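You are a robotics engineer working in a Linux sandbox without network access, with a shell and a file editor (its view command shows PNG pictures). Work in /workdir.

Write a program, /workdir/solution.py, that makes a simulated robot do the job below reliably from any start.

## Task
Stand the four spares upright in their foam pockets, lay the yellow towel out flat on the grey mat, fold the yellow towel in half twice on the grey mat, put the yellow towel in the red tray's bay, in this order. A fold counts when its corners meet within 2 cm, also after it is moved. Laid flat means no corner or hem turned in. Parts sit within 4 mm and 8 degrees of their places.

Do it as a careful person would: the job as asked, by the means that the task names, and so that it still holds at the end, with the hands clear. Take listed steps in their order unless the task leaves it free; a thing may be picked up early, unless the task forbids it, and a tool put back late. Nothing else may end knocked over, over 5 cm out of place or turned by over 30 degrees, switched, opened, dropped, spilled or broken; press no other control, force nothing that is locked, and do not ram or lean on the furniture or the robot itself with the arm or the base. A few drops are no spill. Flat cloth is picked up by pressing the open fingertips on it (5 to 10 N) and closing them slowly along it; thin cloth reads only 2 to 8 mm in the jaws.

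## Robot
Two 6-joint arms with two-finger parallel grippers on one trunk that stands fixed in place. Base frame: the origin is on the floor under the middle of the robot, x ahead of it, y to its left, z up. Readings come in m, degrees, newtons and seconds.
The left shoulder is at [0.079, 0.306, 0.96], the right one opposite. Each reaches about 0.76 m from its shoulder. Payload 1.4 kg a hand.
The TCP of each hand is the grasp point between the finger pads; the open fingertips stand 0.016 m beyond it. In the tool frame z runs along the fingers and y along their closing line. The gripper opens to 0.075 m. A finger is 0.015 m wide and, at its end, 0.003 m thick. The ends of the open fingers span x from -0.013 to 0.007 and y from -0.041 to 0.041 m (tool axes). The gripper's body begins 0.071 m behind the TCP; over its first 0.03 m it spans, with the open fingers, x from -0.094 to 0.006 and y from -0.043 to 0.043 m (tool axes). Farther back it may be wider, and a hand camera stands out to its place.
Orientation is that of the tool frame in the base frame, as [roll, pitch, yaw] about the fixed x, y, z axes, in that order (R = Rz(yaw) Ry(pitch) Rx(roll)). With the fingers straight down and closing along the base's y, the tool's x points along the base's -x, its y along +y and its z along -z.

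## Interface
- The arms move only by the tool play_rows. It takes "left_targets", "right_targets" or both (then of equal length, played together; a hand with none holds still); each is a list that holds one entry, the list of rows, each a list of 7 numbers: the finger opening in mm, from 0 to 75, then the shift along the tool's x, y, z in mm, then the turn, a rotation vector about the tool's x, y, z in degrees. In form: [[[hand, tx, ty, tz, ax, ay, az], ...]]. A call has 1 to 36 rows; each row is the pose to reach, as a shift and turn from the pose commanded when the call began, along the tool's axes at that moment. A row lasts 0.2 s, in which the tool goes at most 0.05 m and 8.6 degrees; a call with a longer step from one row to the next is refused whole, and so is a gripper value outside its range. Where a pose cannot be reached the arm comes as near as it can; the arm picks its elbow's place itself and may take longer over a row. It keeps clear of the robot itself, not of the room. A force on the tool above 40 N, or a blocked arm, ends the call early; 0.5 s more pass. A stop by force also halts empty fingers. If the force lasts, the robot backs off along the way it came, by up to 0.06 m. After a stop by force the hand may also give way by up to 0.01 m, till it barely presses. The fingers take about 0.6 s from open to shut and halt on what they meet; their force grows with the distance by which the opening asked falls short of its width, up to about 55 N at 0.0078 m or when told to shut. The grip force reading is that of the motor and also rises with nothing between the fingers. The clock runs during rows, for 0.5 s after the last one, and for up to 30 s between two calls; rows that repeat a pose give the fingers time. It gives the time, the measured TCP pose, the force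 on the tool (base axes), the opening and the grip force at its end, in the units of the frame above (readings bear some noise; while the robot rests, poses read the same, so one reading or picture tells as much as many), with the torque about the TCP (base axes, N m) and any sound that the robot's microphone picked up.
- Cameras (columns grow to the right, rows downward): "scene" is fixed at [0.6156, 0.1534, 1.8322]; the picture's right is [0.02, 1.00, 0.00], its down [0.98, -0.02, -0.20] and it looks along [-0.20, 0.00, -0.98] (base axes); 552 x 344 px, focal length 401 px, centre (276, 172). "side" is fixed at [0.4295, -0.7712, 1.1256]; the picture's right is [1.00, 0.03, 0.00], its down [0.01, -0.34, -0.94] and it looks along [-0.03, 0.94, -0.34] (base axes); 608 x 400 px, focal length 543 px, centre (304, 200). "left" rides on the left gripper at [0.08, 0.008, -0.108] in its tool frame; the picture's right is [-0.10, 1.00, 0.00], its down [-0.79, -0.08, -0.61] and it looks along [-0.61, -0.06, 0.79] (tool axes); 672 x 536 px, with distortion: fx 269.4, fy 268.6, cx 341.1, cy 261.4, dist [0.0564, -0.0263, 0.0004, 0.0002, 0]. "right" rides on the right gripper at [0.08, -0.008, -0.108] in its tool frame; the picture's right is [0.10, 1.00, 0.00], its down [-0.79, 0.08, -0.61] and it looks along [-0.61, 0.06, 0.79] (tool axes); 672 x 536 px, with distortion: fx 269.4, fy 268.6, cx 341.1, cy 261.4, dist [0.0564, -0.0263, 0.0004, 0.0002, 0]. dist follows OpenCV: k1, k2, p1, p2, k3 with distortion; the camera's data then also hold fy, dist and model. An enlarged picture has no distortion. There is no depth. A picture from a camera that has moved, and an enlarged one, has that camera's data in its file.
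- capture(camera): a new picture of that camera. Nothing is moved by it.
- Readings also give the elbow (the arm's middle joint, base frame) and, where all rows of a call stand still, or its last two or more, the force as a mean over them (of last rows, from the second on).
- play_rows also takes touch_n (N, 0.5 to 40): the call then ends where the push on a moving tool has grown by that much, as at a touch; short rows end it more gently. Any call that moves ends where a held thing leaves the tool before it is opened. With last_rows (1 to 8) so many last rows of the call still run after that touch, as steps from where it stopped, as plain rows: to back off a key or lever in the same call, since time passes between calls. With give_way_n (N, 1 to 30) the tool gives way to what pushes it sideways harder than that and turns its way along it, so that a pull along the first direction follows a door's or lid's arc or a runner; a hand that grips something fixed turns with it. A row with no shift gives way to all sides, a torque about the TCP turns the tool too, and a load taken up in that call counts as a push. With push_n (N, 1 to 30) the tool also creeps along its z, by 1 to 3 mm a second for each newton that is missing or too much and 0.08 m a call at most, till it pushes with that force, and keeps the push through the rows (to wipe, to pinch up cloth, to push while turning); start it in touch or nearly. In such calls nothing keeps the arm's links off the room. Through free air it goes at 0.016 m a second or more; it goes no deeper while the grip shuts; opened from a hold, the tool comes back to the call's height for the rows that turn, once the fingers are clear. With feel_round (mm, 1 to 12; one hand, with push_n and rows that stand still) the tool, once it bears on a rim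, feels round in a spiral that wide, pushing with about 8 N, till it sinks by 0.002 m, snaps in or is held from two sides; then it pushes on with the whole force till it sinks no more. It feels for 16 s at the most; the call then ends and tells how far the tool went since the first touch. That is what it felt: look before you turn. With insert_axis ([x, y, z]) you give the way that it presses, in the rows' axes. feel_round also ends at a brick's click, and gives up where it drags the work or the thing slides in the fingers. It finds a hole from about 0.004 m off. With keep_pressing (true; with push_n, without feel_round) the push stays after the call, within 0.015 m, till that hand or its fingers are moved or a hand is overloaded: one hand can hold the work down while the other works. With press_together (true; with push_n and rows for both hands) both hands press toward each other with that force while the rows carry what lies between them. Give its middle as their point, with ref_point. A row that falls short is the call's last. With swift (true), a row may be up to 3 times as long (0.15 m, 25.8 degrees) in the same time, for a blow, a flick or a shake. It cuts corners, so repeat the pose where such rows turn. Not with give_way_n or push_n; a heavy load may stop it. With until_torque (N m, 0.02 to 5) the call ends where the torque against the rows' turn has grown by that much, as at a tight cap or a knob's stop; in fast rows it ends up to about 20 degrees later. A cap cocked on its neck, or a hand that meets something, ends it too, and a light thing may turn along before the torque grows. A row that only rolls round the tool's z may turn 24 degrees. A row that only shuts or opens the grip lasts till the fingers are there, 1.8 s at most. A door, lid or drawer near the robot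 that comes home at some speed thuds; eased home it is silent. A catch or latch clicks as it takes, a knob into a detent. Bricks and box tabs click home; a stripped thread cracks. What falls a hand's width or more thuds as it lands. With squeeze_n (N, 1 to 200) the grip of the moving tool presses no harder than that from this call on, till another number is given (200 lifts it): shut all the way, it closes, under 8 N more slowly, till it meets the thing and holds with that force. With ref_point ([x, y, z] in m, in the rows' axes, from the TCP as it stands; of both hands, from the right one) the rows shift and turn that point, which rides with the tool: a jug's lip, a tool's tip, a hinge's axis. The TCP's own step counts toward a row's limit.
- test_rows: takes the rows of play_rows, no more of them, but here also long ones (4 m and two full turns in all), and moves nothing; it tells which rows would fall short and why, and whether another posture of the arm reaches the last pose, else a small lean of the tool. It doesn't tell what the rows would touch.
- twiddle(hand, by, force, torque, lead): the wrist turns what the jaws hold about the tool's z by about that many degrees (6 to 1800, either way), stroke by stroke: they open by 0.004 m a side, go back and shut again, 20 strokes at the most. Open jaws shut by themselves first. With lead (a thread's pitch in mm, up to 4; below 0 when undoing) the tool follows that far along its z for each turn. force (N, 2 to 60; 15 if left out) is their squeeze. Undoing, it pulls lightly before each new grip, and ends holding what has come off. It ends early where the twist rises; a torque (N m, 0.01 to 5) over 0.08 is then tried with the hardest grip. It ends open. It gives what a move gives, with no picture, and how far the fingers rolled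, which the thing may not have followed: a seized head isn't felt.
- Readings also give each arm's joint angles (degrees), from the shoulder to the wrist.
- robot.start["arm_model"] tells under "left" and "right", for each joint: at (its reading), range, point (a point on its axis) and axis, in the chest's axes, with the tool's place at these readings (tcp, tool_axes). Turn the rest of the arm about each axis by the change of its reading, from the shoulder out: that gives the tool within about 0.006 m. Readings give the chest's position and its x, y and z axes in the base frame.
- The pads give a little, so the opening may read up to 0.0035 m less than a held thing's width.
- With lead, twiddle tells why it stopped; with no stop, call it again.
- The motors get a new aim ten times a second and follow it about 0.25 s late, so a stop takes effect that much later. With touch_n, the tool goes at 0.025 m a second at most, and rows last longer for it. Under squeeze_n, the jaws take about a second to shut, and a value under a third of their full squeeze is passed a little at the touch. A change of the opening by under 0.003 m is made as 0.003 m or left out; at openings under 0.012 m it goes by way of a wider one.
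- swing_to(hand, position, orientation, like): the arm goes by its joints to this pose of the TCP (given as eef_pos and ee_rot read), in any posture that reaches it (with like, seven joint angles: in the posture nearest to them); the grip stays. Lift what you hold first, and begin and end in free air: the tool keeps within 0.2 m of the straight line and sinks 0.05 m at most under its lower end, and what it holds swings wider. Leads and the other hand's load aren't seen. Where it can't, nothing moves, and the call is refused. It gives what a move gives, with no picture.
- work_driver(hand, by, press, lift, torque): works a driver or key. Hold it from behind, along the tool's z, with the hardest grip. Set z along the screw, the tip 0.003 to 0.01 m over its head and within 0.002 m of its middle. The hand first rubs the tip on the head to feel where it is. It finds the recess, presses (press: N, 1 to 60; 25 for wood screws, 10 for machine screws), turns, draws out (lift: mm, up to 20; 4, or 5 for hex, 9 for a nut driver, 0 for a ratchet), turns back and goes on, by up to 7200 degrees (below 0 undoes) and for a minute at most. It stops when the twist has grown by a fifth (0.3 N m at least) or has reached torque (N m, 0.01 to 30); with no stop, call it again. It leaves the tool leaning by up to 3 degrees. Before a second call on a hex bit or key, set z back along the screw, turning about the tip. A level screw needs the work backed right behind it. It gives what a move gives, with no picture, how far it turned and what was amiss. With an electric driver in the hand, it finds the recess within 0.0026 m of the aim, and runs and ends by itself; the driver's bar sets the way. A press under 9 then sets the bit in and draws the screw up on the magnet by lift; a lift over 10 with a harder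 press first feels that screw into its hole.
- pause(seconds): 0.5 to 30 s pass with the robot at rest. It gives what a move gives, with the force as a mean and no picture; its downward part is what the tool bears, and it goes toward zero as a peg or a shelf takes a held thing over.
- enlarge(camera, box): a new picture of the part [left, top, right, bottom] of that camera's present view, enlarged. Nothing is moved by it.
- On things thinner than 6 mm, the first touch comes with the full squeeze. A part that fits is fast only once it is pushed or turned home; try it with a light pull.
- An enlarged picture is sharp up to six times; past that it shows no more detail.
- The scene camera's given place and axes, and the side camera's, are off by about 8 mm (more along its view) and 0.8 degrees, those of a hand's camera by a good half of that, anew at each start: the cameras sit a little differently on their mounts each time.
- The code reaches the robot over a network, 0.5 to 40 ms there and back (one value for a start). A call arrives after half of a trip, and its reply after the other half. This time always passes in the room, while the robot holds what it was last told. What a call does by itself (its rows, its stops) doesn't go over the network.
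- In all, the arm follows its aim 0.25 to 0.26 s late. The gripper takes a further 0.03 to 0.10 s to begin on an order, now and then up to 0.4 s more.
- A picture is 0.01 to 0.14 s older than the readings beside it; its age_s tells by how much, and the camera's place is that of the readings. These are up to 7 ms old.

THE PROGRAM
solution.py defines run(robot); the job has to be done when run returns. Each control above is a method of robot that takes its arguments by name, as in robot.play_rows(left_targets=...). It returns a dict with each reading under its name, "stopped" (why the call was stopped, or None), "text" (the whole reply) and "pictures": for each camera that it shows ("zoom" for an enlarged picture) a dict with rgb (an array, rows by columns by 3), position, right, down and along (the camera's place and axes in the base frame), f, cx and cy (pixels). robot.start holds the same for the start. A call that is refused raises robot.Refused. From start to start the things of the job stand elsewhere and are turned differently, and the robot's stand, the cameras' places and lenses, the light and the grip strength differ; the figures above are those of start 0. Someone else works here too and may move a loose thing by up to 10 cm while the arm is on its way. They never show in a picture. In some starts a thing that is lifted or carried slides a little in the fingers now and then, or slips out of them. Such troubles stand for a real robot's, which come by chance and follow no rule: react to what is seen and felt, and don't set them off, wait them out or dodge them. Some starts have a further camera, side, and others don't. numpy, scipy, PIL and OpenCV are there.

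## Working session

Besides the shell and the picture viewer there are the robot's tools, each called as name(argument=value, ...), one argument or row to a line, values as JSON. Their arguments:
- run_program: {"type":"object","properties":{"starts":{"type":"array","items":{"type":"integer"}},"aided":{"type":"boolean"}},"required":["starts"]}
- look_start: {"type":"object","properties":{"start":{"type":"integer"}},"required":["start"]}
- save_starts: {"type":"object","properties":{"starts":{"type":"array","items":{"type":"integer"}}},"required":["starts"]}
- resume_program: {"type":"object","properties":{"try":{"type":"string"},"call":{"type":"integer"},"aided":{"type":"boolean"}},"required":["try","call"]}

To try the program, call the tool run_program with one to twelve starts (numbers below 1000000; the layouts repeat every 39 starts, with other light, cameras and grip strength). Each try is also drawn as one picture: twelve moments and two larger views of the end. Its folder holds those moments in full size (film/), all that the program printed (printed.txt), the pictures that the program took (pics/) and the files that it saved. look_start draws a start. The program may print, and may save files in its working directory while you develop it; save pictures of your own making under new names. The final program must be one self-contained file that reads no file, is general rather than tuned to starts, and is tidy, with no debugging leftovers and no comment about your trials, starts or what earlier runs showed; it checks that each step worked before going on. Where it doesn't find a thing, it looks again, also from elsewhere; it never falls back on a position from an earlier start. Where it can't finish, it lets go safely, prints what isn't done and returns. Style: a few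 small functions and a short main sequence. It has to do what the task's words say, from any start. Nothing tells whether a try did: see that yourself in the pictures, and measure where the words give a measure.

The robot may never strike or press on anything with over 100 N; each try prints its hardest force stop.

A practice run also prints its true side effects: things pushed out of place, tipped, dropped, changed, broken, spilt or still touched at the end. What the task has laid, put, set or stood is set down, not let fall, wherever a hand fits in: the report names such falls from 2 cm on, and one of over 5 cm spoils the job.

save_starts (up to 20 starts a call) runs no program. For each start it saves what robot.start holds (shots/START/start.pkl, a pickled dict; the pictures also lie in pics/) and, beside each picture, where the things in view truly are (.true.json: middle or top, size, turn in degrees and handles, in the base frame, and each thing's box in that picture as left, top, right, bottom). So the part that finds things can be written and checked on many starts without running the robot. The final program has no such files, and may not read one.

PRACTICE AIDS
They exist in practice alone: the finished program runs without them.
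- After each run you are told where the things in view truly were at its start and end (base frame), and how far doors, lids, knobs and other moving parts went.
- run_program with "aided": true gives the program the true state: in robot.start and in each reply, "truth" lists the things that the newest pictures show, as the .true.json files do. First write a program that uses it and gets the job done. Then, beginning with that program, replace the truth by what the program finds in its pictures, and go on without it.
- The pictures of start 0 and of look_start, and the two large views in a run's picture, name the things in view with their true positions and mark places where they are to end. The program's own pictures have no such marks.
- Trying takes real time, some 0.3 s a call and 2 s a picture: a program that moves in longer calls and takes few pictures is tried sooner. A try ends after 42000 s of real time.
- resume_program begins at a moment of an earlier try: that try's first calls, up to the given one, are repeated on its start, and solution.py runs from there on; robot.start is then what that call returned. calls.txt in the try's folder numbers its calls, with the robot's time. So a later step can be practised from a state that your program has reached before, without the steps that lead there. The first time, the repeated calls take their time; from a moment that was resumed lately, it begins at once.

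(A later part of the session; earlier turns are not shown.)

```bash
cd /workdir && ls && wc -l src/*.py dev/aid.py dev/head.py && cat src/a_base.py src/b_sight.py
```

```text
dev
mont.py
pics
runs
shots
solution.py
src
start0
v
   126 src/a_base.py
   220 src/b_sight.py
   345 src/c_arm.py
    65 src/d_room.py
   181 src/e_spare_sight.py
   133 src/f_spare_plans.py
   251 src/g_spare_moves.py
    77 src/h_outline.py
   171 src/i_cloth.py
   173 src/j_towel.py
   101 src/k_folds.py
    54 src/l_main.py
    55 dev/aid.py
     2 dev/head.py
  1954 total
"""Stands four spares in their foam pockets, then spreads, folds and stows the yellow towel."""
import copy
import functools
import itertools

import cv2
import numpy as np
from scipy import ndimage
from scipy.spatial.transform import Rotation
import pickle, time  #dbg
LOG = []  #dbg
def note(*words):  #dbg
    if not LOG: LOG.append(open('log.txt', 'a', buffering=1)); np.set_printoptions(precision=4, suppress=True, linewidth=220)  #dbg
    print(*words, file=LOG[0])  #dbg

HANDS = ("left", "right")
SIDE, OTHER = {"left": 1, "right": -1}, {"left": "right", "right": "left"}
X, Y, Z = np.eye(3)

# Sizes in metres.
TABLE, TABLE_SIZE, TABLE_SHIFT = 0.735, (0.58, 1.2), 0.05
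MAT_SIZE = (0.45, 0.70)
TRAY_SIZE, TRAY_RIM = (0.36, 0.23), TABLE + 0.030
BAY_SIZE, BAY_SHIFT, BAY_FLOOR = (0.27, 0.224), 0.042, TABLE + 0.004
FOAM_SIZE, FOAM_SHIFT, FOAM_TOP, POCKET_FLOOR = (0.084, 0.224), -0.135, TABLE + 0.020, TABLE + 0.006
BOARD_SIZE, BOARD_TOP = (0.32, 0.13), TABLE + 0.009
DECK_SIZE, DECK_TOP, TRAVEL = (0.35, 0.88), 0.865, 0.91
FINGERTIP = 0.016


class Trouble(Exception):
    """A step could not be done."""


# ---------------------------------------------------------------- geometry

def norm(v):
    return float(np.linalg.norm(v))


def first(items):
    return items[0]


def unit(v):
    return np.asarray(v, float) / max(norm(v), 1e-9)


def turn(vector):
    return cv2.Rodrigues(np.asarray(vector, float))[0]


def angle_of(R):
    return Rotation.from_matrix(R).as_rotvec()


def aligned(a, b):
    """The least turn that brings direction a to direction b."""
    return turn(unit(np.cross(a, b)) * np.arctan2(norm(np.cross(a, b)), a @ b))


def heading(yaw):
    return np.array([np.cos(yaw), np.sin(yaw), 0.0])


def bearing(v):
    return float(np.arctan2(v[1], v[0]))


def at_height(p, z):
    return np.array([p[0], p[1], z], float)


def tilt(axis):
    return float(np.arccos(np.clip(axis[2], -1, 1)))


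def compose(a, b):
    """Pose b, which is given in the frame of pose a, in the base frame."""
    return a[0] + a[1] @ b[0], a[1] @ b[1]


def inverse(pose):
    return -pose[1].T @ pose[0], pose[1].T


def placed(pose, points):
    return pose[0] + points @ pose[1].T


def raised(pose, height):
    return pose[0] + height * Z, pose[1]


def shifted(pose, change, pivot):
    """A pose moved by change[:3] and turned about the pivot by change[3:]."""
    Q = turn(change[3:])
    return pivot + change[:3] + Q @ (pose[0] - pivot), Q @ pose[1]


def hand_down(closing, pitch=0.0):
    """The tool with its fingers down and closing along a level line, pitched about that line."""
    y = unit(at_height(closing, 0))
    return turn(-y * pitch) @ np.c_[np.cross(y, -Z), y, -Z]


class Rect:
    """A level rectangle; its first axis points along yaw."""

    def __init__(self, centre, yaw, size):
        self.centre, self.yaw, self.size = np.array(centre, float), yaw, np.array(size, float)
        self.axes = turn(Z * yaw)
        self.pose = self.centre, self.axes

    def point(self, a, b, up=0.0):
        return self.centre + self.axes @ [a, b, up]

    def local(self, points):
        return (np.asarray(points) - self.centre) @ self.axes

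    def outside(self, points):
        """How far points lie beyond the outline; negative inside."""
        return (np.abs(self.local(points)[..., :2]) - self.size / 2).max(-1)

    def corners(self):
        return np.array([self.point(*self.size * signs / 2) for signs in ((-1, -1), (1, -1), (1, 1), (-1, 1))])


# ---------------------------------------------------------------- pictures

GREY, DARK, WHITE, WOOD, RED, PALE, YELLOW, AMBER, GREEN, NAVY, BLUE, UNSEEN = (1 << i for i in range(12))
DULL, ANY = GREY | DARK | WHITE, UNSEEN - 1


class View:
    """A picture with its camera, and a colour class for each pixel."""

    def __init__(self, picture, pose=None):
        self.picture, self.rgb = picture, picture["rgb"].astype(np.float32)
        self.pose = pose or self.stated_pose(picture)
        self.focal = np.array([picture["f"], picture.get("fy", picture["f"])])
        self.middle = np.array([picture["cx"], picture["cy"]]) - 0.5
        self.dist = np.array(picture.get("dist", np.zeros(5)), float)
        self.limit = np.array(self.rgb.shape[1::-1]) - 1

    @staticmethod
    def stated_pose(picture):
        u, _, v = np.linalg.svd(np.c_[picture["right"], picture["down"], picture["along"]])
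        return np.array(picture["position"], float), u @ v

    def project(self, points, pose=None):
        eye, R = pose or self.pose
        P = (np.asarray(points, float) - eye) @ R
        flat = np.clip(P[..., :2] / np.maximum(P[..., 2:], 1e-6), -3, 3)
        x, y = flat[..., 0], flat[..., 1]
        r = np.minimum(x * x + y * y, 2.8)
        k1, k2, p1, p2, _ = self.dist
        g = 1 + k1 * r + k2 * r * r
        bent = [x * g + 2 * p1 * x * y + p2 * (r + 2 * x * x), y * g + p1 * (r + 2 * y * y) + 2 * p2 * x * y]
        return np.stack(bent, -1) * self.focal + self.middle

    def rays(self, pixels):
        K = np.array([[self.focal[0], 0, self.middle[0]], [0, self.focal[1], self.middle[1]], [0, 0, 1]])
        flat = cv2.undistortPoints(np.asarray(pixels, float).reshape(-1, 1, 2), K, self.dist).reshape(-1, 2)
        return np.c_[flat, np.ones(len(flat))] @ self.pose[1].T

    def on_level(self, pixels, z):
        rays = self.rays(pixels)
        return self.pose[0] + rays * ((z - self.pose[0][2]) / rays[:, 2])[:, None]

    def holds(self, pixels, margin=0):
        return ((pixels >= margin) & (pixels <= self.limit - margin)).all(-1)

    def sample(self, image, pixels):
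        at = np.asarray(pixels, np.float32)
        grid = at.reshape(-1, at.shape[-2], 2)
        values = cv2.remap(image, grid[..., 0], grid[..., 1], cv2.INTER_LINEAR, borderMode=cv2.BORDER_REPLICATE)
        return values.reshape(at.shape[:-1] + image.shape[2:])

    def classes_at(self, pixels):
        i = np.clip(np.rint(pixels), 0, self.limit).astype(int)
        return np.where(self.holds(pixels), self.classes[i[..., 1], i[..., 0]], UNSEEN)

    def tones(self):
        light = np.log(cv2.GaussianBlur(self.rgb, (0, 0), 0.8) + 4)
        return np.dstack([light[..., 0] - light[..., 1], light[..., 2] - light[..., 1], light[..., 1]])

    def find_grey(self, centre, size):
        """The tone of the mat, which is sought in a square round the centre."""
        pixels = self.project(level_grid(centre, (size, size), 0.016).reshape(-1, 3))
        seen = self.sample(self.tones(), pixels)[self.holds(pixels)]
        seen = seen[(np.abs(seen[:, 0] + 0.06) < 0.15) & (seen[:, 1] > -0.08) & (seen[:, 1] < 0.4)]
        if len(seen) < 10:
            raise Trouble("the mat is not in view")
        return np.median(seen[seen[:, 2] > np.percentile(seen[:, 2], 90) - 0.45], 0)

    def classify(self, grey):
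        """Sorts the pixels by their colour relative to that of the mat."""
        self.grey, self.tone = grey, self.tones() - np.float32(grey)
        red, blue, bright = self.tone.transpose(2, 0, 1)
        rules = {RED: (red > 0.5) & (blue > -0.5) & (bright + red > -1.2), YELLOW: (blue < -0.6) & (red > 0.05),
                 AMBER: (blue < -0.47) & (red > 0.25), GREEN: (red < -0.45) & (blue < -0.25),
                 BLUE: (blue > 0.3) & (blue + 0.55 * red > 0.21) | (blue > 0.42),
                 NAVY: (blue > 0.18) & (red < -0.13), DARK: bright < -0.8, PALE: (red < -0.06) & (blue < -0.05),
                 WOOD: (blue < -0.19) & (red > 0.04), WHITE: (blue < 0.25 * (bright - 0.3).clip(-0.2)) & (red < 0.14)}
        self.classes = np.select(list(rules.values()), list(rules), GREY).astype(np.int16)
        return self

    def edge_offsets(self, pixels, normals, inner, outer, reach):
        """How far along each normal the picture changes from the inner colours to the outer ones.

        Where these are the same, it has to get brighter."""
        steps = np.arange(-reach - 4, reach + 5)
        probes = pixels[:, None] + steps[None, :, None] * normals[:, None]
        classes, colours = self.classes_at(probes), self.sample(self.rgb, probes)
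        before, after = classes & inner[:, None] > 0, classes & outer[:, None] > 0
        slope = np.zeros(classes.shape)
        slope[:, 1:-1] = np.linalg.norm(colours[:, 2:] - colours[:, :-2], axis=2)
        score = slope / (1 + (steps / (0.7 * reach + 1)) ** 2)
        score[:, 4:-4] *= before[:, 1:-7] & before[:, 2:-6] & after[:, 6:-2] & after[:, 7:-1]
        score[:, 1:-1] *= (inner != outer)[:, None] | (colours[:, 2:, 1] > colours[:, :-2, 1])
        rows, peak = np.arange(len(pixels)), score[:, 4:-4].argmax(1) + 4
        a, b, c = (slope[rows, peak + k] for k in (-1, 0, 1))
        return steps[peak] + np.clip(0.5 * (a - c) / np.minimum(a - 2 * b + c, -1e-3), -1, 1), score[rows, peak] > 3


def level_grid(centre, size, step):
    a, b = (np.arange(-s / 2, s / 2 + 1e-6, step) for s in size)
    return centre + np.stack(np.meshgrid(a, b, [0], indexing="ij"), -1)[:, :, 0]


def outline(rect, inner, outer, eye=None, heights=(TABLE,) * 4, step=0.008):
    """Edge samples of a rectangle: rows of point, step to the next, inner and outer colours.

    With an eye, the sides that face it are taken at these heights."""
    rows, corners = [], rect.corners()
    for a, b, height in zip(corners, np.roll(corners, -1, 0), heights):
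        points = np.linspace(a, b, round(norm(b - a) / step + 0.1))[1:-1]
        if eye is not None and (eye - a) @ np.cross(b - a, Z) > 0:
            points[:, 2] = height
        rows.append(np.c_[points, np.tile([*(points[1] - points[0]), inner, outer], (len(points), 1))])
    return np.vstack(rows)


def tray_edges(tray, eye, step=0.008):
    foam = Rect(at_height(tray.point(FOAM_SHIFT, 0), FOAM_TOP), tray.yaw, FOAM_SIZE)
    return np.vstack([outline(tray, RED, DULL | WOOD, eye, step=step),
                      outline(foam, DULL, RED, eye, (TRAY_RIM, BAY_FLOOR, TRAY_RIM, TRAY_RIM), step)])


def fit_edges(view, model, prior, reaches):
    """Finds the parameters with which model(parameters), a camera pose and edge samples, fits the view.

    Returns them with their covariance and the indices of the samples that agree."""
    x, stiffness = np.zeros(len(prior)), np.linalg.inv(prior)
    for reach in reaches:
        pose, edges = model(x)
        pixels = view.project(edges[:, :3], pose)
        along = view.project(edges[:, :3] + 0.1 * edges[:, 3:6], pose) - pixels
        normals = along[:, ::-1] * [-1, 1] / np.linalg.norm(along, axis=1, keepdims=True).clip(1e-9)
        offsets, found = view.edge_offsets(pixels, normals, *edges[:, 6:].T.astype(int), reach)
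        nudged = (model(x + d) for d in np.eye(len(x)) * 1e-6)
        moves = [((view.project(e[:, :3], p) - pixels) * normals).sum(1) / 1e-6 for p, e in nudged]
        misfit, J, step = -offsets[found], np.transpose(moves)[found], np.zeros(len(x))
        for share in (0.5, 0.35, 0.25, 0.18, 0.18):
            error, scale = misfit + J @ step, max(0.6, reach * share)
            weight = 1 / (2 * scale * (1 + (error / scale) ** 2)) ** 2
            H = J.T @ (J * weight[:, None]) + stiffness
            step -= np.linalg.solve(H, J.T @ (weight * error) + stiffness @ (x + step))
        x = x + step
    return x, np.linalg.inv(H), np.flatnonzero(found)[np.abs(misfit + J @ step) < 0.4 * reach]


def spread(*sigmas):
    return np.diag(np.hstack(sigmas).astype(float) ** 2)


def find_rect(view, size, z, own, around):
    """The rectangle of this size, in front of the robot, that best holds its own colours within the others."""
    step, rim = 0.005, 7
    centre = np.array([0.45, 0.1, z])
    cells = np.rint(np.array(size) / step).astype(int)
    best = -np.inf, None
    for yaw in np.radians(np.arange(-87, 91, 3)):
        grid = centre + level_grid(np.zeros(3), (1.4, 1.4), step) @ turn(Z * yaw).T
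        classes = view.classes_at(view.project(grid))
        score = ((classes & own > 0).astype(np.float32) - (classes & around > 0)) * (grid[..., 0] > 0.17)
        inside, ringed = (cv2.boxFilter(score, -1, tuple((cells + k)[::-1].tolist()), normalize=False,
                                        borderType=cv2.BORDER_CONSTANT) for k in (0, 2 * rim))
        total = inside - (ringed - inside).clip(0) - 0.7 * (ringed - inside).clip(max=0)
        peak = np.unravel_index(total.argmax(), total.shape)
        if total[peak] > best[0]:
            best = total[peak], Rect(grid[peak], yaw, size)
    return best[1]


class Bench:
    """Where the mat, the tray and the board lie, and where the scene camera truly is."""

    def __init__(self, picture):
        view = View(picture)
        view.classify(view.find_grey([0.45, 0.1, TABLE], 0.5))
        self.mat = find_rect(view, MAT_SIZE, TABLE, GREY, WOOD)
        self.grey = view.classify(view.find_grey(self.mat.centre, 0.42)).grey
        self.eye = view.pose
        self.find_loose(view)
        self.refine(view, camera=1.0)

    def follow(self, view):
        """Finds the tray and the board anew if a scene view no longer shows them where they were."""
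        strange = [np.mean(view.classes_at(view.project(placed(rect.pose, level_grid(0 * Z, rect.size, 0.01))))
                           & (WOOD | GREY) > 0) for rect in (self.bay, self.board)]
        if strange[0] > 0.1 or strange[1] > 0.15:
            note("MOVED", strange)  #dbg
            self.find_loose(view)
        self.refine(view, camera=0.01)

    def find_loose(self, view):
        self.tray = find_rect(view, TRAY_SIZE, TRAY_RIM, RED, GREY | WOOD)
        self.board = find_rect(view, BOARD_SIZE, BOARD_TOP, PALE, GREY | WOOD)

    @property
    def foam(self):
        return Rect(at_height(self.tray.point(FOAM_SHIFT, 0), FOAM_TOP), self.tray.yaw, FOAM_SIZE)

    @property
    def bay(self):
        return Rect(at_height(self.tray.point(BAY_SHIFT, 0), BAY_FLOOR), self.tray.yaw, BAY_SIZE)

    def edges(self, eye, rects=None):
        mat, tray, board = rects or (self.mat, self.tray, self.board)
        return np.vstack([outline(mat, DULL, WOOD), outline(board, PALE | WHITE, GREY | DARK | WOOD),
                          tray_edges(tray, eye)])

    def refine(self, view, camera):
        def guess(x):
            rects = [Rect(r.centre + [a, b, 0], r.yaw + c, r.size)
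                     for r, (a, b, c) in zip((self.mat, self.tray, self.board), x[6:].reshape(3, 3))]
            return shifted(self.eye, x[:6], self.eye[0]), rects

        def model(x):
            pose, rects = guess(x)
            return pose, self.edges(self.eye[0], rects)

        prior = spread([0.01 * camera] * 3, [0.014 * camera] * 3, [0.02, 0.02, 0.05] * 3)
        self.eye, (self.mat, self.tray, self.board) = guess(fit_edges(view, model, prior, (12, 8, 5, 3, 3))[0])
```

```bash
cd /workdir && cat src/c_arm.py
```

```text
# ---------------------------------------------------------------- arms

JOINTS = [0, 1, 3, 4, 5, 6]
BACKLASH = np.radians([0.22, 0.0, 0.0, 0.2, 0.0, 0.47])
SLACK = np.radians([0.3, 1.32, 0.95, 0.8, 0.5, 0.5]) + BACKLASH  # how far a joint trails its command
STIFFNESS = np.array([80.0, 80.0, 80.0, 10.0, 10.0, 10.0])       # N m per radian


class Chain:
    """The kinematics of one arm, up to the middle between its fingertips."""

    def __init__(self, start, hand, error=np.zeros(12)):
        model, chest = start["arm_model"][hand], np.array(start["chest position"])
        points, axes = np.array(model["point"])[JOINTS] + chest, np.array(model["axis"])[JOINTS]
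        tool = Rotation.from_matrix(np.transpose(model["tool_axes"])).as_matrix()
        self.home = np.radians(model["at"])[JOINTS] - error[:6]
        self.range = np.radians(model["range"])[JOINTS].T
        self.safe = self.range + np.radians([[1, 1, 20, 1, 1, 1], [-1] * 6])
        self.easy = self.range + np.radians([[4, 4, 30, 4, 4, 4], [-4] * 6])
        self.tip = shifted((model["tcp"] + chest + FINGERTIP * tool[:, 2], tool), error[6:], points[0])
        self.points = np.array([shifted((p, tool), error[6:], points[0])[0] for p in points])
        self.axes = np.array([turn(error[9:]) @ unit(a) for a in axes])

    def pose(self, q):
        """The fingertip pose at these joint angles, and its Jacobian."""
        R, t, points, axes = np.eye(3), np.zeros(3), [], []
        for point, axis, angle in zip(self.points, self.axes, q - self.home):
            points.append(R @ point + t)
            axes.append(R @ axis)
            R = R @ turn(axis * angle)
            t = points[-1] - R @ point
        p = R @ self.tip[0] + t
        return (p, R @ self.tip[1]), np.c_[np.cross(axes, p - points), axes].T

    def solve(self, goal, q=None, limits=None):
        """Joint angles that reach the goal's position and, as nearly as the arm can, its orientation."""
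        low, high = self.easy if limits is None else limits
        q = np.clip(self.guess(goal) if q is None else q, low, high)
        for weights in np.repeat([[1.0, 0.02], [1.0, 0.007]], 3, axis=1):
            for _ in range(30):
                (p, R), J = self.pose(q)
                error, J = weights * np.r_[goal[0] - p, angle_of(goal[1] @ R.T)], J * weights[:, None]
                for _ in range(4):
                    step = np.linalg.solve(J.T @ J + 0.005 * weights[3] ** 2 * np.eye(6), J.T @ error)
                    blocked = ((q <= low) & (step < -1e-9)) | ((q >= high) & (step > 1e-9))
                    if not blocked.any():
                        break
                    J[:, blocked] = 0
                q = np.clip(q + step * min(1, 0.3 / (np.abs(step).max() + 1e-9)), low, high)
                if np.abs(step).max() < 3e-4:
                    break
        return q

    def guess(self, goal):
        q = np.radians([0.0, 45, 80, 50, 90, 0])
        q[0] = bearing(goal[0] - self.points[0]) * self.axes[0, 2]
        (_, R), J = self.pose(q)
        q[5] = angle_of(goal[1] @ R.T) @ J[3:, 5]
        return q


class Arm:
    """One arm: its readings, what it was last told, and what its camera has shown of its errors."""

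    def __init__(self, start, hand):
        self.start, self.hand = start, hand
        self.stated = self.true = Chain(start, hand)
        self.base = self.stated.points[0]
        # Errors of the six joints, of the base's pose and of the camera's mount.
        self.error = np.zeros(18)
        self.doubt = spread([0.015] + [0.035] * 5, [0.015, 0.015, 0.004], [0.004, 0.004, 0.012],
                            [0.005] * 3, [0.006] * 3)
        self.play, self.strain, self.sag = np.zeros(6), np.zeros(6), np.radians([0, -0.22, -0.25, 0, 0, 0])
        self.read(start)
        self.command, self.aim, self.q_seen = self.reading, self.pose, self.q
        self.opening, self.grey = 0.075, None

    def read(self, reply):
        R = Rotation.from_euler("xyz", reply[self.hand + "_ee_rot"], degrees=True).as_matrix()
        self.reading = reply[self.hand + "_eef_pos"] + FINGERTIP * R[:, 2], R
        self.angles = [float(angle) for angle in reply[self.hand + "_joint angles"]]
        self.q = self.stated.solve(self.reading, np.radians(self.angles)[JOINTS], self.stated.range) - self.play
        self.pose = self.true.pose(self.q)[0]
        self.width, self.squeeze = reply[self.hand + "_grip_width"], reply[self.hand + "_gripper_force"]
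        self.force = np.array(reply[self.hand + "_force"])

    def nearest(self, goal):
        """The pose that the arm would take for this goal."""
        return self.true.pose(self.true.solve(goal))[0]

    def reaches(self, goal, slant=0.02):
        p, R = self.nearest(goal)
        return norm(p - goal[0]) < 0.002 and norm(angle_of(R @ goal[1].T)) < slant

    def commands(self, path, forces):
        """Poses to command so that the soft joints follow the path and press with these forces."""
        lag = self.stated.solve(self.command, self.q, self.stated.range) - self.q - self.strain - self.sag
        lag = np.clip(lag, -1.6 * SLACK, 1.6 * SLACK)
        low, high, poses = np.minimum(-SLACK, lag), np.maximum(SLACK, lag), []
        for before, q, force in zip([self.q] + path, path, forces):
            lag = np.clip(lag + 12 * (q - before), low, high)
            self.strain = self.true.pose(q)[1][:3].T @ force / STIFFNESS
            told = np.clip(q + lag + self.strain + self.sag, *(self.stated.range + [[0.01], [-0.01]]))
            poses.append(self.stated.pose(told)[0])
        self.lag, self.play = lag, BACKLASH * np.clip(lag / SLACK, -1, 1)
        return poses

    def row(self, pose, opening):
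        (p0, R0), (p, R) = self.command, pose
        shift = R0.T @ (p - p0 - FINGERTIP * (R - R0)[:, 2])
        return np.r_[opening * 1000, shift * 1000, np.degrees(angle_of(R0.T @ R))].tolist()

    def camera(self, picture):
        """The camera's believed pose, and how it depends on the errors."""
        (eye, axes), (p, R) = View.stated_pose(picture), self.reading
        mount = R.T @ (eye - p), R.T @ axes
        mount = shifted(mount, self.error[12:], mount[0])
        (p, R), J = self.true.pose(self.q)
        eye = p + R @ mount[0]
        slopes = np.c_[lever(eye - p) @ J, lever(eye - self.base), np.kron(np.eye(2), R)]
        return (eye, R @ mount[1]), slopes

    def finger_offset(self, pictures):
        """How far from their stated place, in tool axes, the pictures show the ends of the open fingers."""
        view, (p, R) = View(pictures[-1]), self.reading
        light = cv2.GaussianBlur(np.float32([picture["rgb"] for picture in pictures]).max((0, 3)), (0, 0), 0.5)
        ends = np.array([p + R @ [0.007, side * (self.width / 2 + 0.0015), 0] for side in (-1, 1)])
        patch, found = np.stack(np.meshgrid(np.arange(-30, 30, 0.25), np.arange(-26, 36, 0.25)), -1), []
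        for pixel in view.project(ends):
            values = view.sample(light, pixel + patch)
            blobs = ndimage.label(values < np.percentile(values, [4, 50]).mean())[0]
            rows, columns = np.nonzero(blobs == np.bincount(blobs[-1], blobs[-1] > 0).argmax())
            found.append(pixel + [patch[0, columns[rows < rows.min() + 6], 0].mean(), patch[rows.min(), 0, 1]])
        a, b = view.rays(found)
        depths = np.linalg.lstsq(np.c_[-a, b], ends[1] - ends[0], rcond=None)[0]
        return R.T @ (view.pose[0] + np.c_[a, b] @ depths / 2 - ends.mean(0))

    def learn_fingers(self, offset):
        slopes = np.c_[np.zeros((3, 12)), -lever(np.array([-0.075, 0, 0.124]))[:3]]
        left_over = spread([0.0006] * 3)
        self.learn(slopes, slopes @ self.doubt @ slopes.T + left_over, offset - slopes @ self.error, left_over)

    def learn(self, slopes, prior, change, left_over):
        """Kalman update from a fit that began with this prior and ended at change with left_over doubt."""
        gain = self.doubt @ slopes.T @ np.linalg.inv(prior)
        self.error = self.error + gain @ change
        self.doubt = self.doubt - gain @ (prior - left_over) @ gain.T
        self.true = Chain(self.start, self.hand, self.error[:12])
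        self.pose = self.true.pose(self.q)[0]


def lever(arm):
    """How a small shift and turn about a pivot move a point at this distance from it."""
    return np.block([[np.eye(3), np.cross(np.eye(3), arm).T], [np.zeros((3, 3)), np.eye(3)]])


def between(a, b, share):
    return a[0] + (b[0] - a[0]) * share, a[1] @ turn(angle_of(a[1].T @ b[1]) * share)


def around(base, a, b, share):
    """A point on the way from a to b, which is straight except where it would pass close to the base."""
    p = a + (b - a) * share
    out, least = at_height(p - base, 0), min(0.22, norm((a - base)[:2]), norm((b - base)[:2]))
    return p + unit(out) * max(0.0, least - norm(out))


def rows_needed(a, b):
    return max(norm(b[0] - a[0]) / 0.046, norm(angle_of(a[1].T @ b[1])) / 0.146)


class Rig:
    """The robot: moves both arms in the frame of the bench, and takes located pictures."""

    def __init__(self, robot):
        self.robot, self.t = robot, 0.0
        self.arm = {hand: Arm(robot.start, hand) for hand in HANDS}
        self.scene = robot.start["pictures"]["scene"]
        self.bench, self.terrain, self.spares, self.missed = None, None, make_spares(), []

    def call(self, control, **arguments):
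        reply = getattr(self.robot, control)(**arguments)
        if "left_eef_pos" in reply:
            for arm in self.arm.values():
                arm.read(reply)
                if reply.get("stopped"):
                    arm.command, arm.strain = arm.reading, np.zeros(6)
        self.last = reply  #dbg
        self.t = reply.get("t", self.t)
        if "truth" in reply: self.truth = {**getattr(self, "truth", {}), **{t["name"]: t for t in reply["truth"]}}  #dbg
        return reply

    def play(self, paths, openings=None, forces=None, **options):
        """Follows joint paths of equal length; returns why that was stopped, if it was."""
        count = len(next(iter(paths.values())))
        plans, rows = {}, {hand: [] for hand in paths}
        for hand, path in paths.items():
            arm = self.arm[hand]
            push = np.broadcast_to((forces or {}).get(hand, 0.0), (count, 3))
            plans[hand] = [arm.command] + arm.commands(path, push)
            arm.aim = arm.true.pose(path[-1])[0]
        for i in range(count):
            parts = int(max(rows_needed(*plan[i:i + 2]) for plan in plans.values())) + 1
            for hand, plan in plans.items():
                opening = openings[hand][i] if openings else self.arm[hand].opening
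                rows[hand] += [(between(*plan[i:i + 2], (k + 1) / parts), opening) for k in range(parts)]
        while rows[hand]:
            turned = [max(norm(self.arm[h].row(*rows[h][k])[4:]) for h in rows) for k in range(len(rows[hand]))]
            length = min(36, np.argmax(np.r_[turned, 180] > 165))
            batch, rows = {h: r[:length] for h, r in rows.items()}, {h: r[length:] for h, r in rows.items()}
            targets = {hand + "_targets": [[self.arm[hand].row(*r) for r in batch[hand]]] for hand in batch}
            reply = self.call("play_rows", **targets, **options)
            for hand in batch:
                arm = self.arm[hand]
                arm.command, arm.opening = arm.command if reply["stopped"] else batch[hand][-1][0], batch[hand][-1][1]
                if not reply["stopped"] and any(key.startswith(hand + " hand out of reach") for key in reply):
                    arm.command, arm.strain = arm.stated.pose(arm.q + arm.lag + arm.sag)[0], np.zeros(6)
                    note("SHORT", hand, [v for k, v in reply.items() if "out of reach" in k])  #dbg
            if reply["stopped"]:
                note("STOP", reply["stopped"][:110])  #dbg
                break
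        for hand in paths: a = self.arm[hand]; note(f"   t={reply['t']} {hand} p={a.pose[0]} e={np.round((a.pose[0] - a.aim[0]) * 1000, 1)} r={np.degrees(angle_of(a.pose[1] @ a.aim[1].T)).round(1)} tilt={np.degrees(tilt(-a.pose[1][:, 2])):.0f} F={a.force} w={a.width} g={a.squeeze} dq={np.degrees(a.q - paths[hand][-1]).round(1)}")  #dbg
        return reply["stopped"]

    def move(self, ways, step=0.04, swing=False, opening=None, **options):
        """Takes each hand through its poses: along straight lines, or round its base with swing."""
        ways = {hand: way if isinstance(way, list) else [way] for hand, way in ways.items()}
        paths = {hand: [self.arm[hand].q] for hand in ways}
        legs = list(zip(*ways.values()))
        for goals in legs:
            ends = {}
            for hand, goal in zip(ways, goals):
                chain = self.arm[hand].true
                ends[hand] = [(q, chain.pose(q)[0]) for q in (paths[hand][-1], chain.solve(goal))]
            length = max(max(norm(b[0] - a[0]) / step, np.abs(q1 - q0).max() / 0.14)
                         for (q0, a), (q1, b) in ends.values())
            shares = np.linspace(0, 1, int(length) + 2)[1:]
            if goals is legs[-1] and length * step > 0.012:
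                shares = np.r_[shares[:-1], 1 - shares[0] * np.array([0.4, 0.12, 0])]
            for hand, ((q0, a), (q1, b)) in ends.items():
                chain = self.arm[hand].true
                for share in shares:
                    q, p = q0 + (q1 - q0) * share, a[0] + (b[0] - a[0]) * share
                    if swing:
                        p = around(self.arm[hand].base, a[0], b[0], share)
                    paths[hand].append(chain.solve((p, chain.pose(q)[0][1]), q, chain.safe))
        for hand in ways if opening is not None else ():
            self.arm[hand].opening = opening
        return self.play({hand: path[1:] for hand, path in paths.items()}, **options)

    def travel(self, goals, height=TRAVEL, **options):
        """Goes up to a safe height, across, and down to the goals."""
        ways = {}
        for hand, (p, R) in goals.items():
            here, turned = self.arm[hand].pose
            ways[hand] = [(at_height(here, max(here[2], height)), turned), (at_height(p, max(p[2], height)), R), (p, R)]
        legs = [k for k in range(3) if k == 1 or any(
            norm(way[k][0] - (way[1][0] if k else self.arm[hand].pose[0])) > 0.005 for hand, way in ways.items())]
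        return self.move({hand: [way[k] for k in legs] for hand, way in ways.items()}, 0.045, swing=True, **options)

    def settle(self, goals, tolerance=0.0015, tries=2):
        """Repeats the move until the hands have got there."""
        for _ in range(tries):
            off = {hand: goal for hand, goal in goals.items() if norm(self.arm[hand].pose[0] - goal[0]) > tolerance}
            if not off:
                return
            self.move(off)

    def lift(self, hands, height, **options):
        return self.move({h: (self.arm[h].pose[0] + height * Z, self.arm[h].aim[1]) for h in hands}, **options)

    def grip(self, hands, opening, **options):
        targets = {hand + "_targets": [[[opening * 1000] + [0.0] * 6]] for hand in hands}
        self.call("play_rows", **targets, **options)
        for hand in hands:
            self.arm[hand].opening = opening
        note("   grip", self.t, [(self.arm[h].width, self.arm[h].squeeze) for h in hands], self.last["stopped"])  #dbg

    def park(self, hands=HANDS):
        """Swings the hands aside, out of the scene camera's view of the bench."""
        ways = {}
        for hand in hands:
            out = heading({"left": 1.33, "right": -0.26}[hand])
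            goal = at_height(self.arm[hand].base + 0.22 * out, 0.98)
            if norm(self.arm[hand].pose[0] - goal) > 0.02:
                ways[hand] = goal, hand_down(np.cross(Z, out))
        if ways:
            self.travel(ways)

    def look(self, hand):
        """A picture from a hand, located on the bench by its edges; this also corrects the arm's model."""
        arm = self.arm[hand]
        picture = self.call("capture", camera=hand)["pictures"][hand]
        drift = min(1.0, np.abs(arm.q - arm.q_seen).max() / 0.5)
        arm.doubt, arm.q_seen = arm.doubt + drift * spread([0.004] * 6, [0.001] * 3, [0] * 9), arm.q
        pose, slopes = arm.camera(picture)
        prior = slopes @ arm.doubt @ slopes.T + spread([0.0005] * 3, [0.002] * 3)
        view, edges = View(picture, pose), self.bench.edges(pose[0])
        arm.grey = view.classify(view.find_grey(self.bench.mat.centre, 0.42) if arm.grey is None else arm.grey).grey
        reaches = (48, 32, 20, 12, 6, 3) if np.trace(prior[3:, 3:]) > 0.03 ** 2 else (16, 10, 6, 3)
        change, left_over, agreeing = fit_edges(view, lambda x: (shifted(pose, x, pose[0]), edges), prior, reaches)
        before = arm.pose  #dbg
        if len(agreeing) >= 20:
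            arm.learn(slopes, prior, change, left_over)
            view.pose = shifted(pose, change, pose[0])
        note("   look", hand, len(agreeing), "d", ((arm.pose[0] - before[0]) * 1000).round(1), np.degrees(change[3:]).round(1), "sd", (np.sqrt(np.diag(left_over))[:3] * 1000).round(1))  #dbg
        self.keep(picture, view, hand)  #dbg
        return view

    def get_bearings(self):
        """Finds the bench, and from above it where each hand and its fingertips truly are."""
        self.park()
        self.bench = Bench(self.call("capture", camera="scene")["pictures"]["scene"])
        pictures = {hand: [] for hand in HANDS}
        for ahead, aside, up, twist in ((-0.1, 0.16, 0.2, 0.3), (-0.05, 0.15, 0.13, -0.3), (-0.08, 0.15, 0.11, 0.1)):
            middle = self.bench.mat.centre + [ahead, -0.03, up]
            self.move({h: (middle + SIDE[h] * aside * Y, hand_down(heading(np.pi / 2 - SIDE[h] * twist)))
                       for h in HANDS}, 0.045, swing=True, opening=0.075)
            for hand in HANDS:
                pictures[hand].append(self.look(hand).picture)
        for hand, arm in self.arm.items():
            arm.learn_fingers(arm.finger_offset(pictures[hand]))
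            note("FINGERS", hand, (arm.finger_offset(pictures[hand]) * 1000).round(1))  #dbg

    def enlarge(self, camera, view, centre, radius):
        """An enlarged picture of what a camera, located by this view, sees around a point."""
        pixels = view.project(centre + radius * np.r_[view.pose[1].T[:2], -view.pose[1].T[:2]])
        box = np.clip([pixels.min(0), pixels.max(0)], 0, view.limit + 1).round().astype(int)
        if (box[1] - box[0]).min() < 10:
            raise Trouble("a place is out of the camera's view")
        picture = self.call("enlarge", camera=camera, box=box.ravel().tolist())["pictures"]["zoom"]
        pose = view.pose[0], view.pose[1] @ View.stated_pose(view.picture)[1].T @ View.stated_pose(picture)[1]
        closer = View(picture, pose).classify(self.bench.grey if camera == "scene" else view.grey)
        self.keep(picture, closer, "zoom" if camera == "scene" else "near")  #dbg
        return closer

    def overview(self, centre, radius):
        return self.enlarge("scene", View(self.scene, self.bench.eye), centre, radius)

    def keep(self, picture, view, tag):  #dbg
        self.kept = getattr(self, "kept", 0) + 1  #dbg
        pickle.dump(dict(picture=picture, pose=view.pose, grey=view.grey, spares={s.name: s.pose for s in self.spares}, bench=dict(eye=self.bench.eye, **{n: (r.centre, r.yaw, r.size) for n, r in vars(self.bench).items() if isinstance(r, Rect)}), t=self.t, truth=getattr(self, "truth", None), arms={h: dict(pose=a.pose, reading=a.reading, width=a.width, error=a.error) for h, a in self.arm.items()}), open(f"v{self.kept:03d}_{tag}.pkl", "wb"))  #dbg
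        note("   view", self.kept, tag)  #dbg
```

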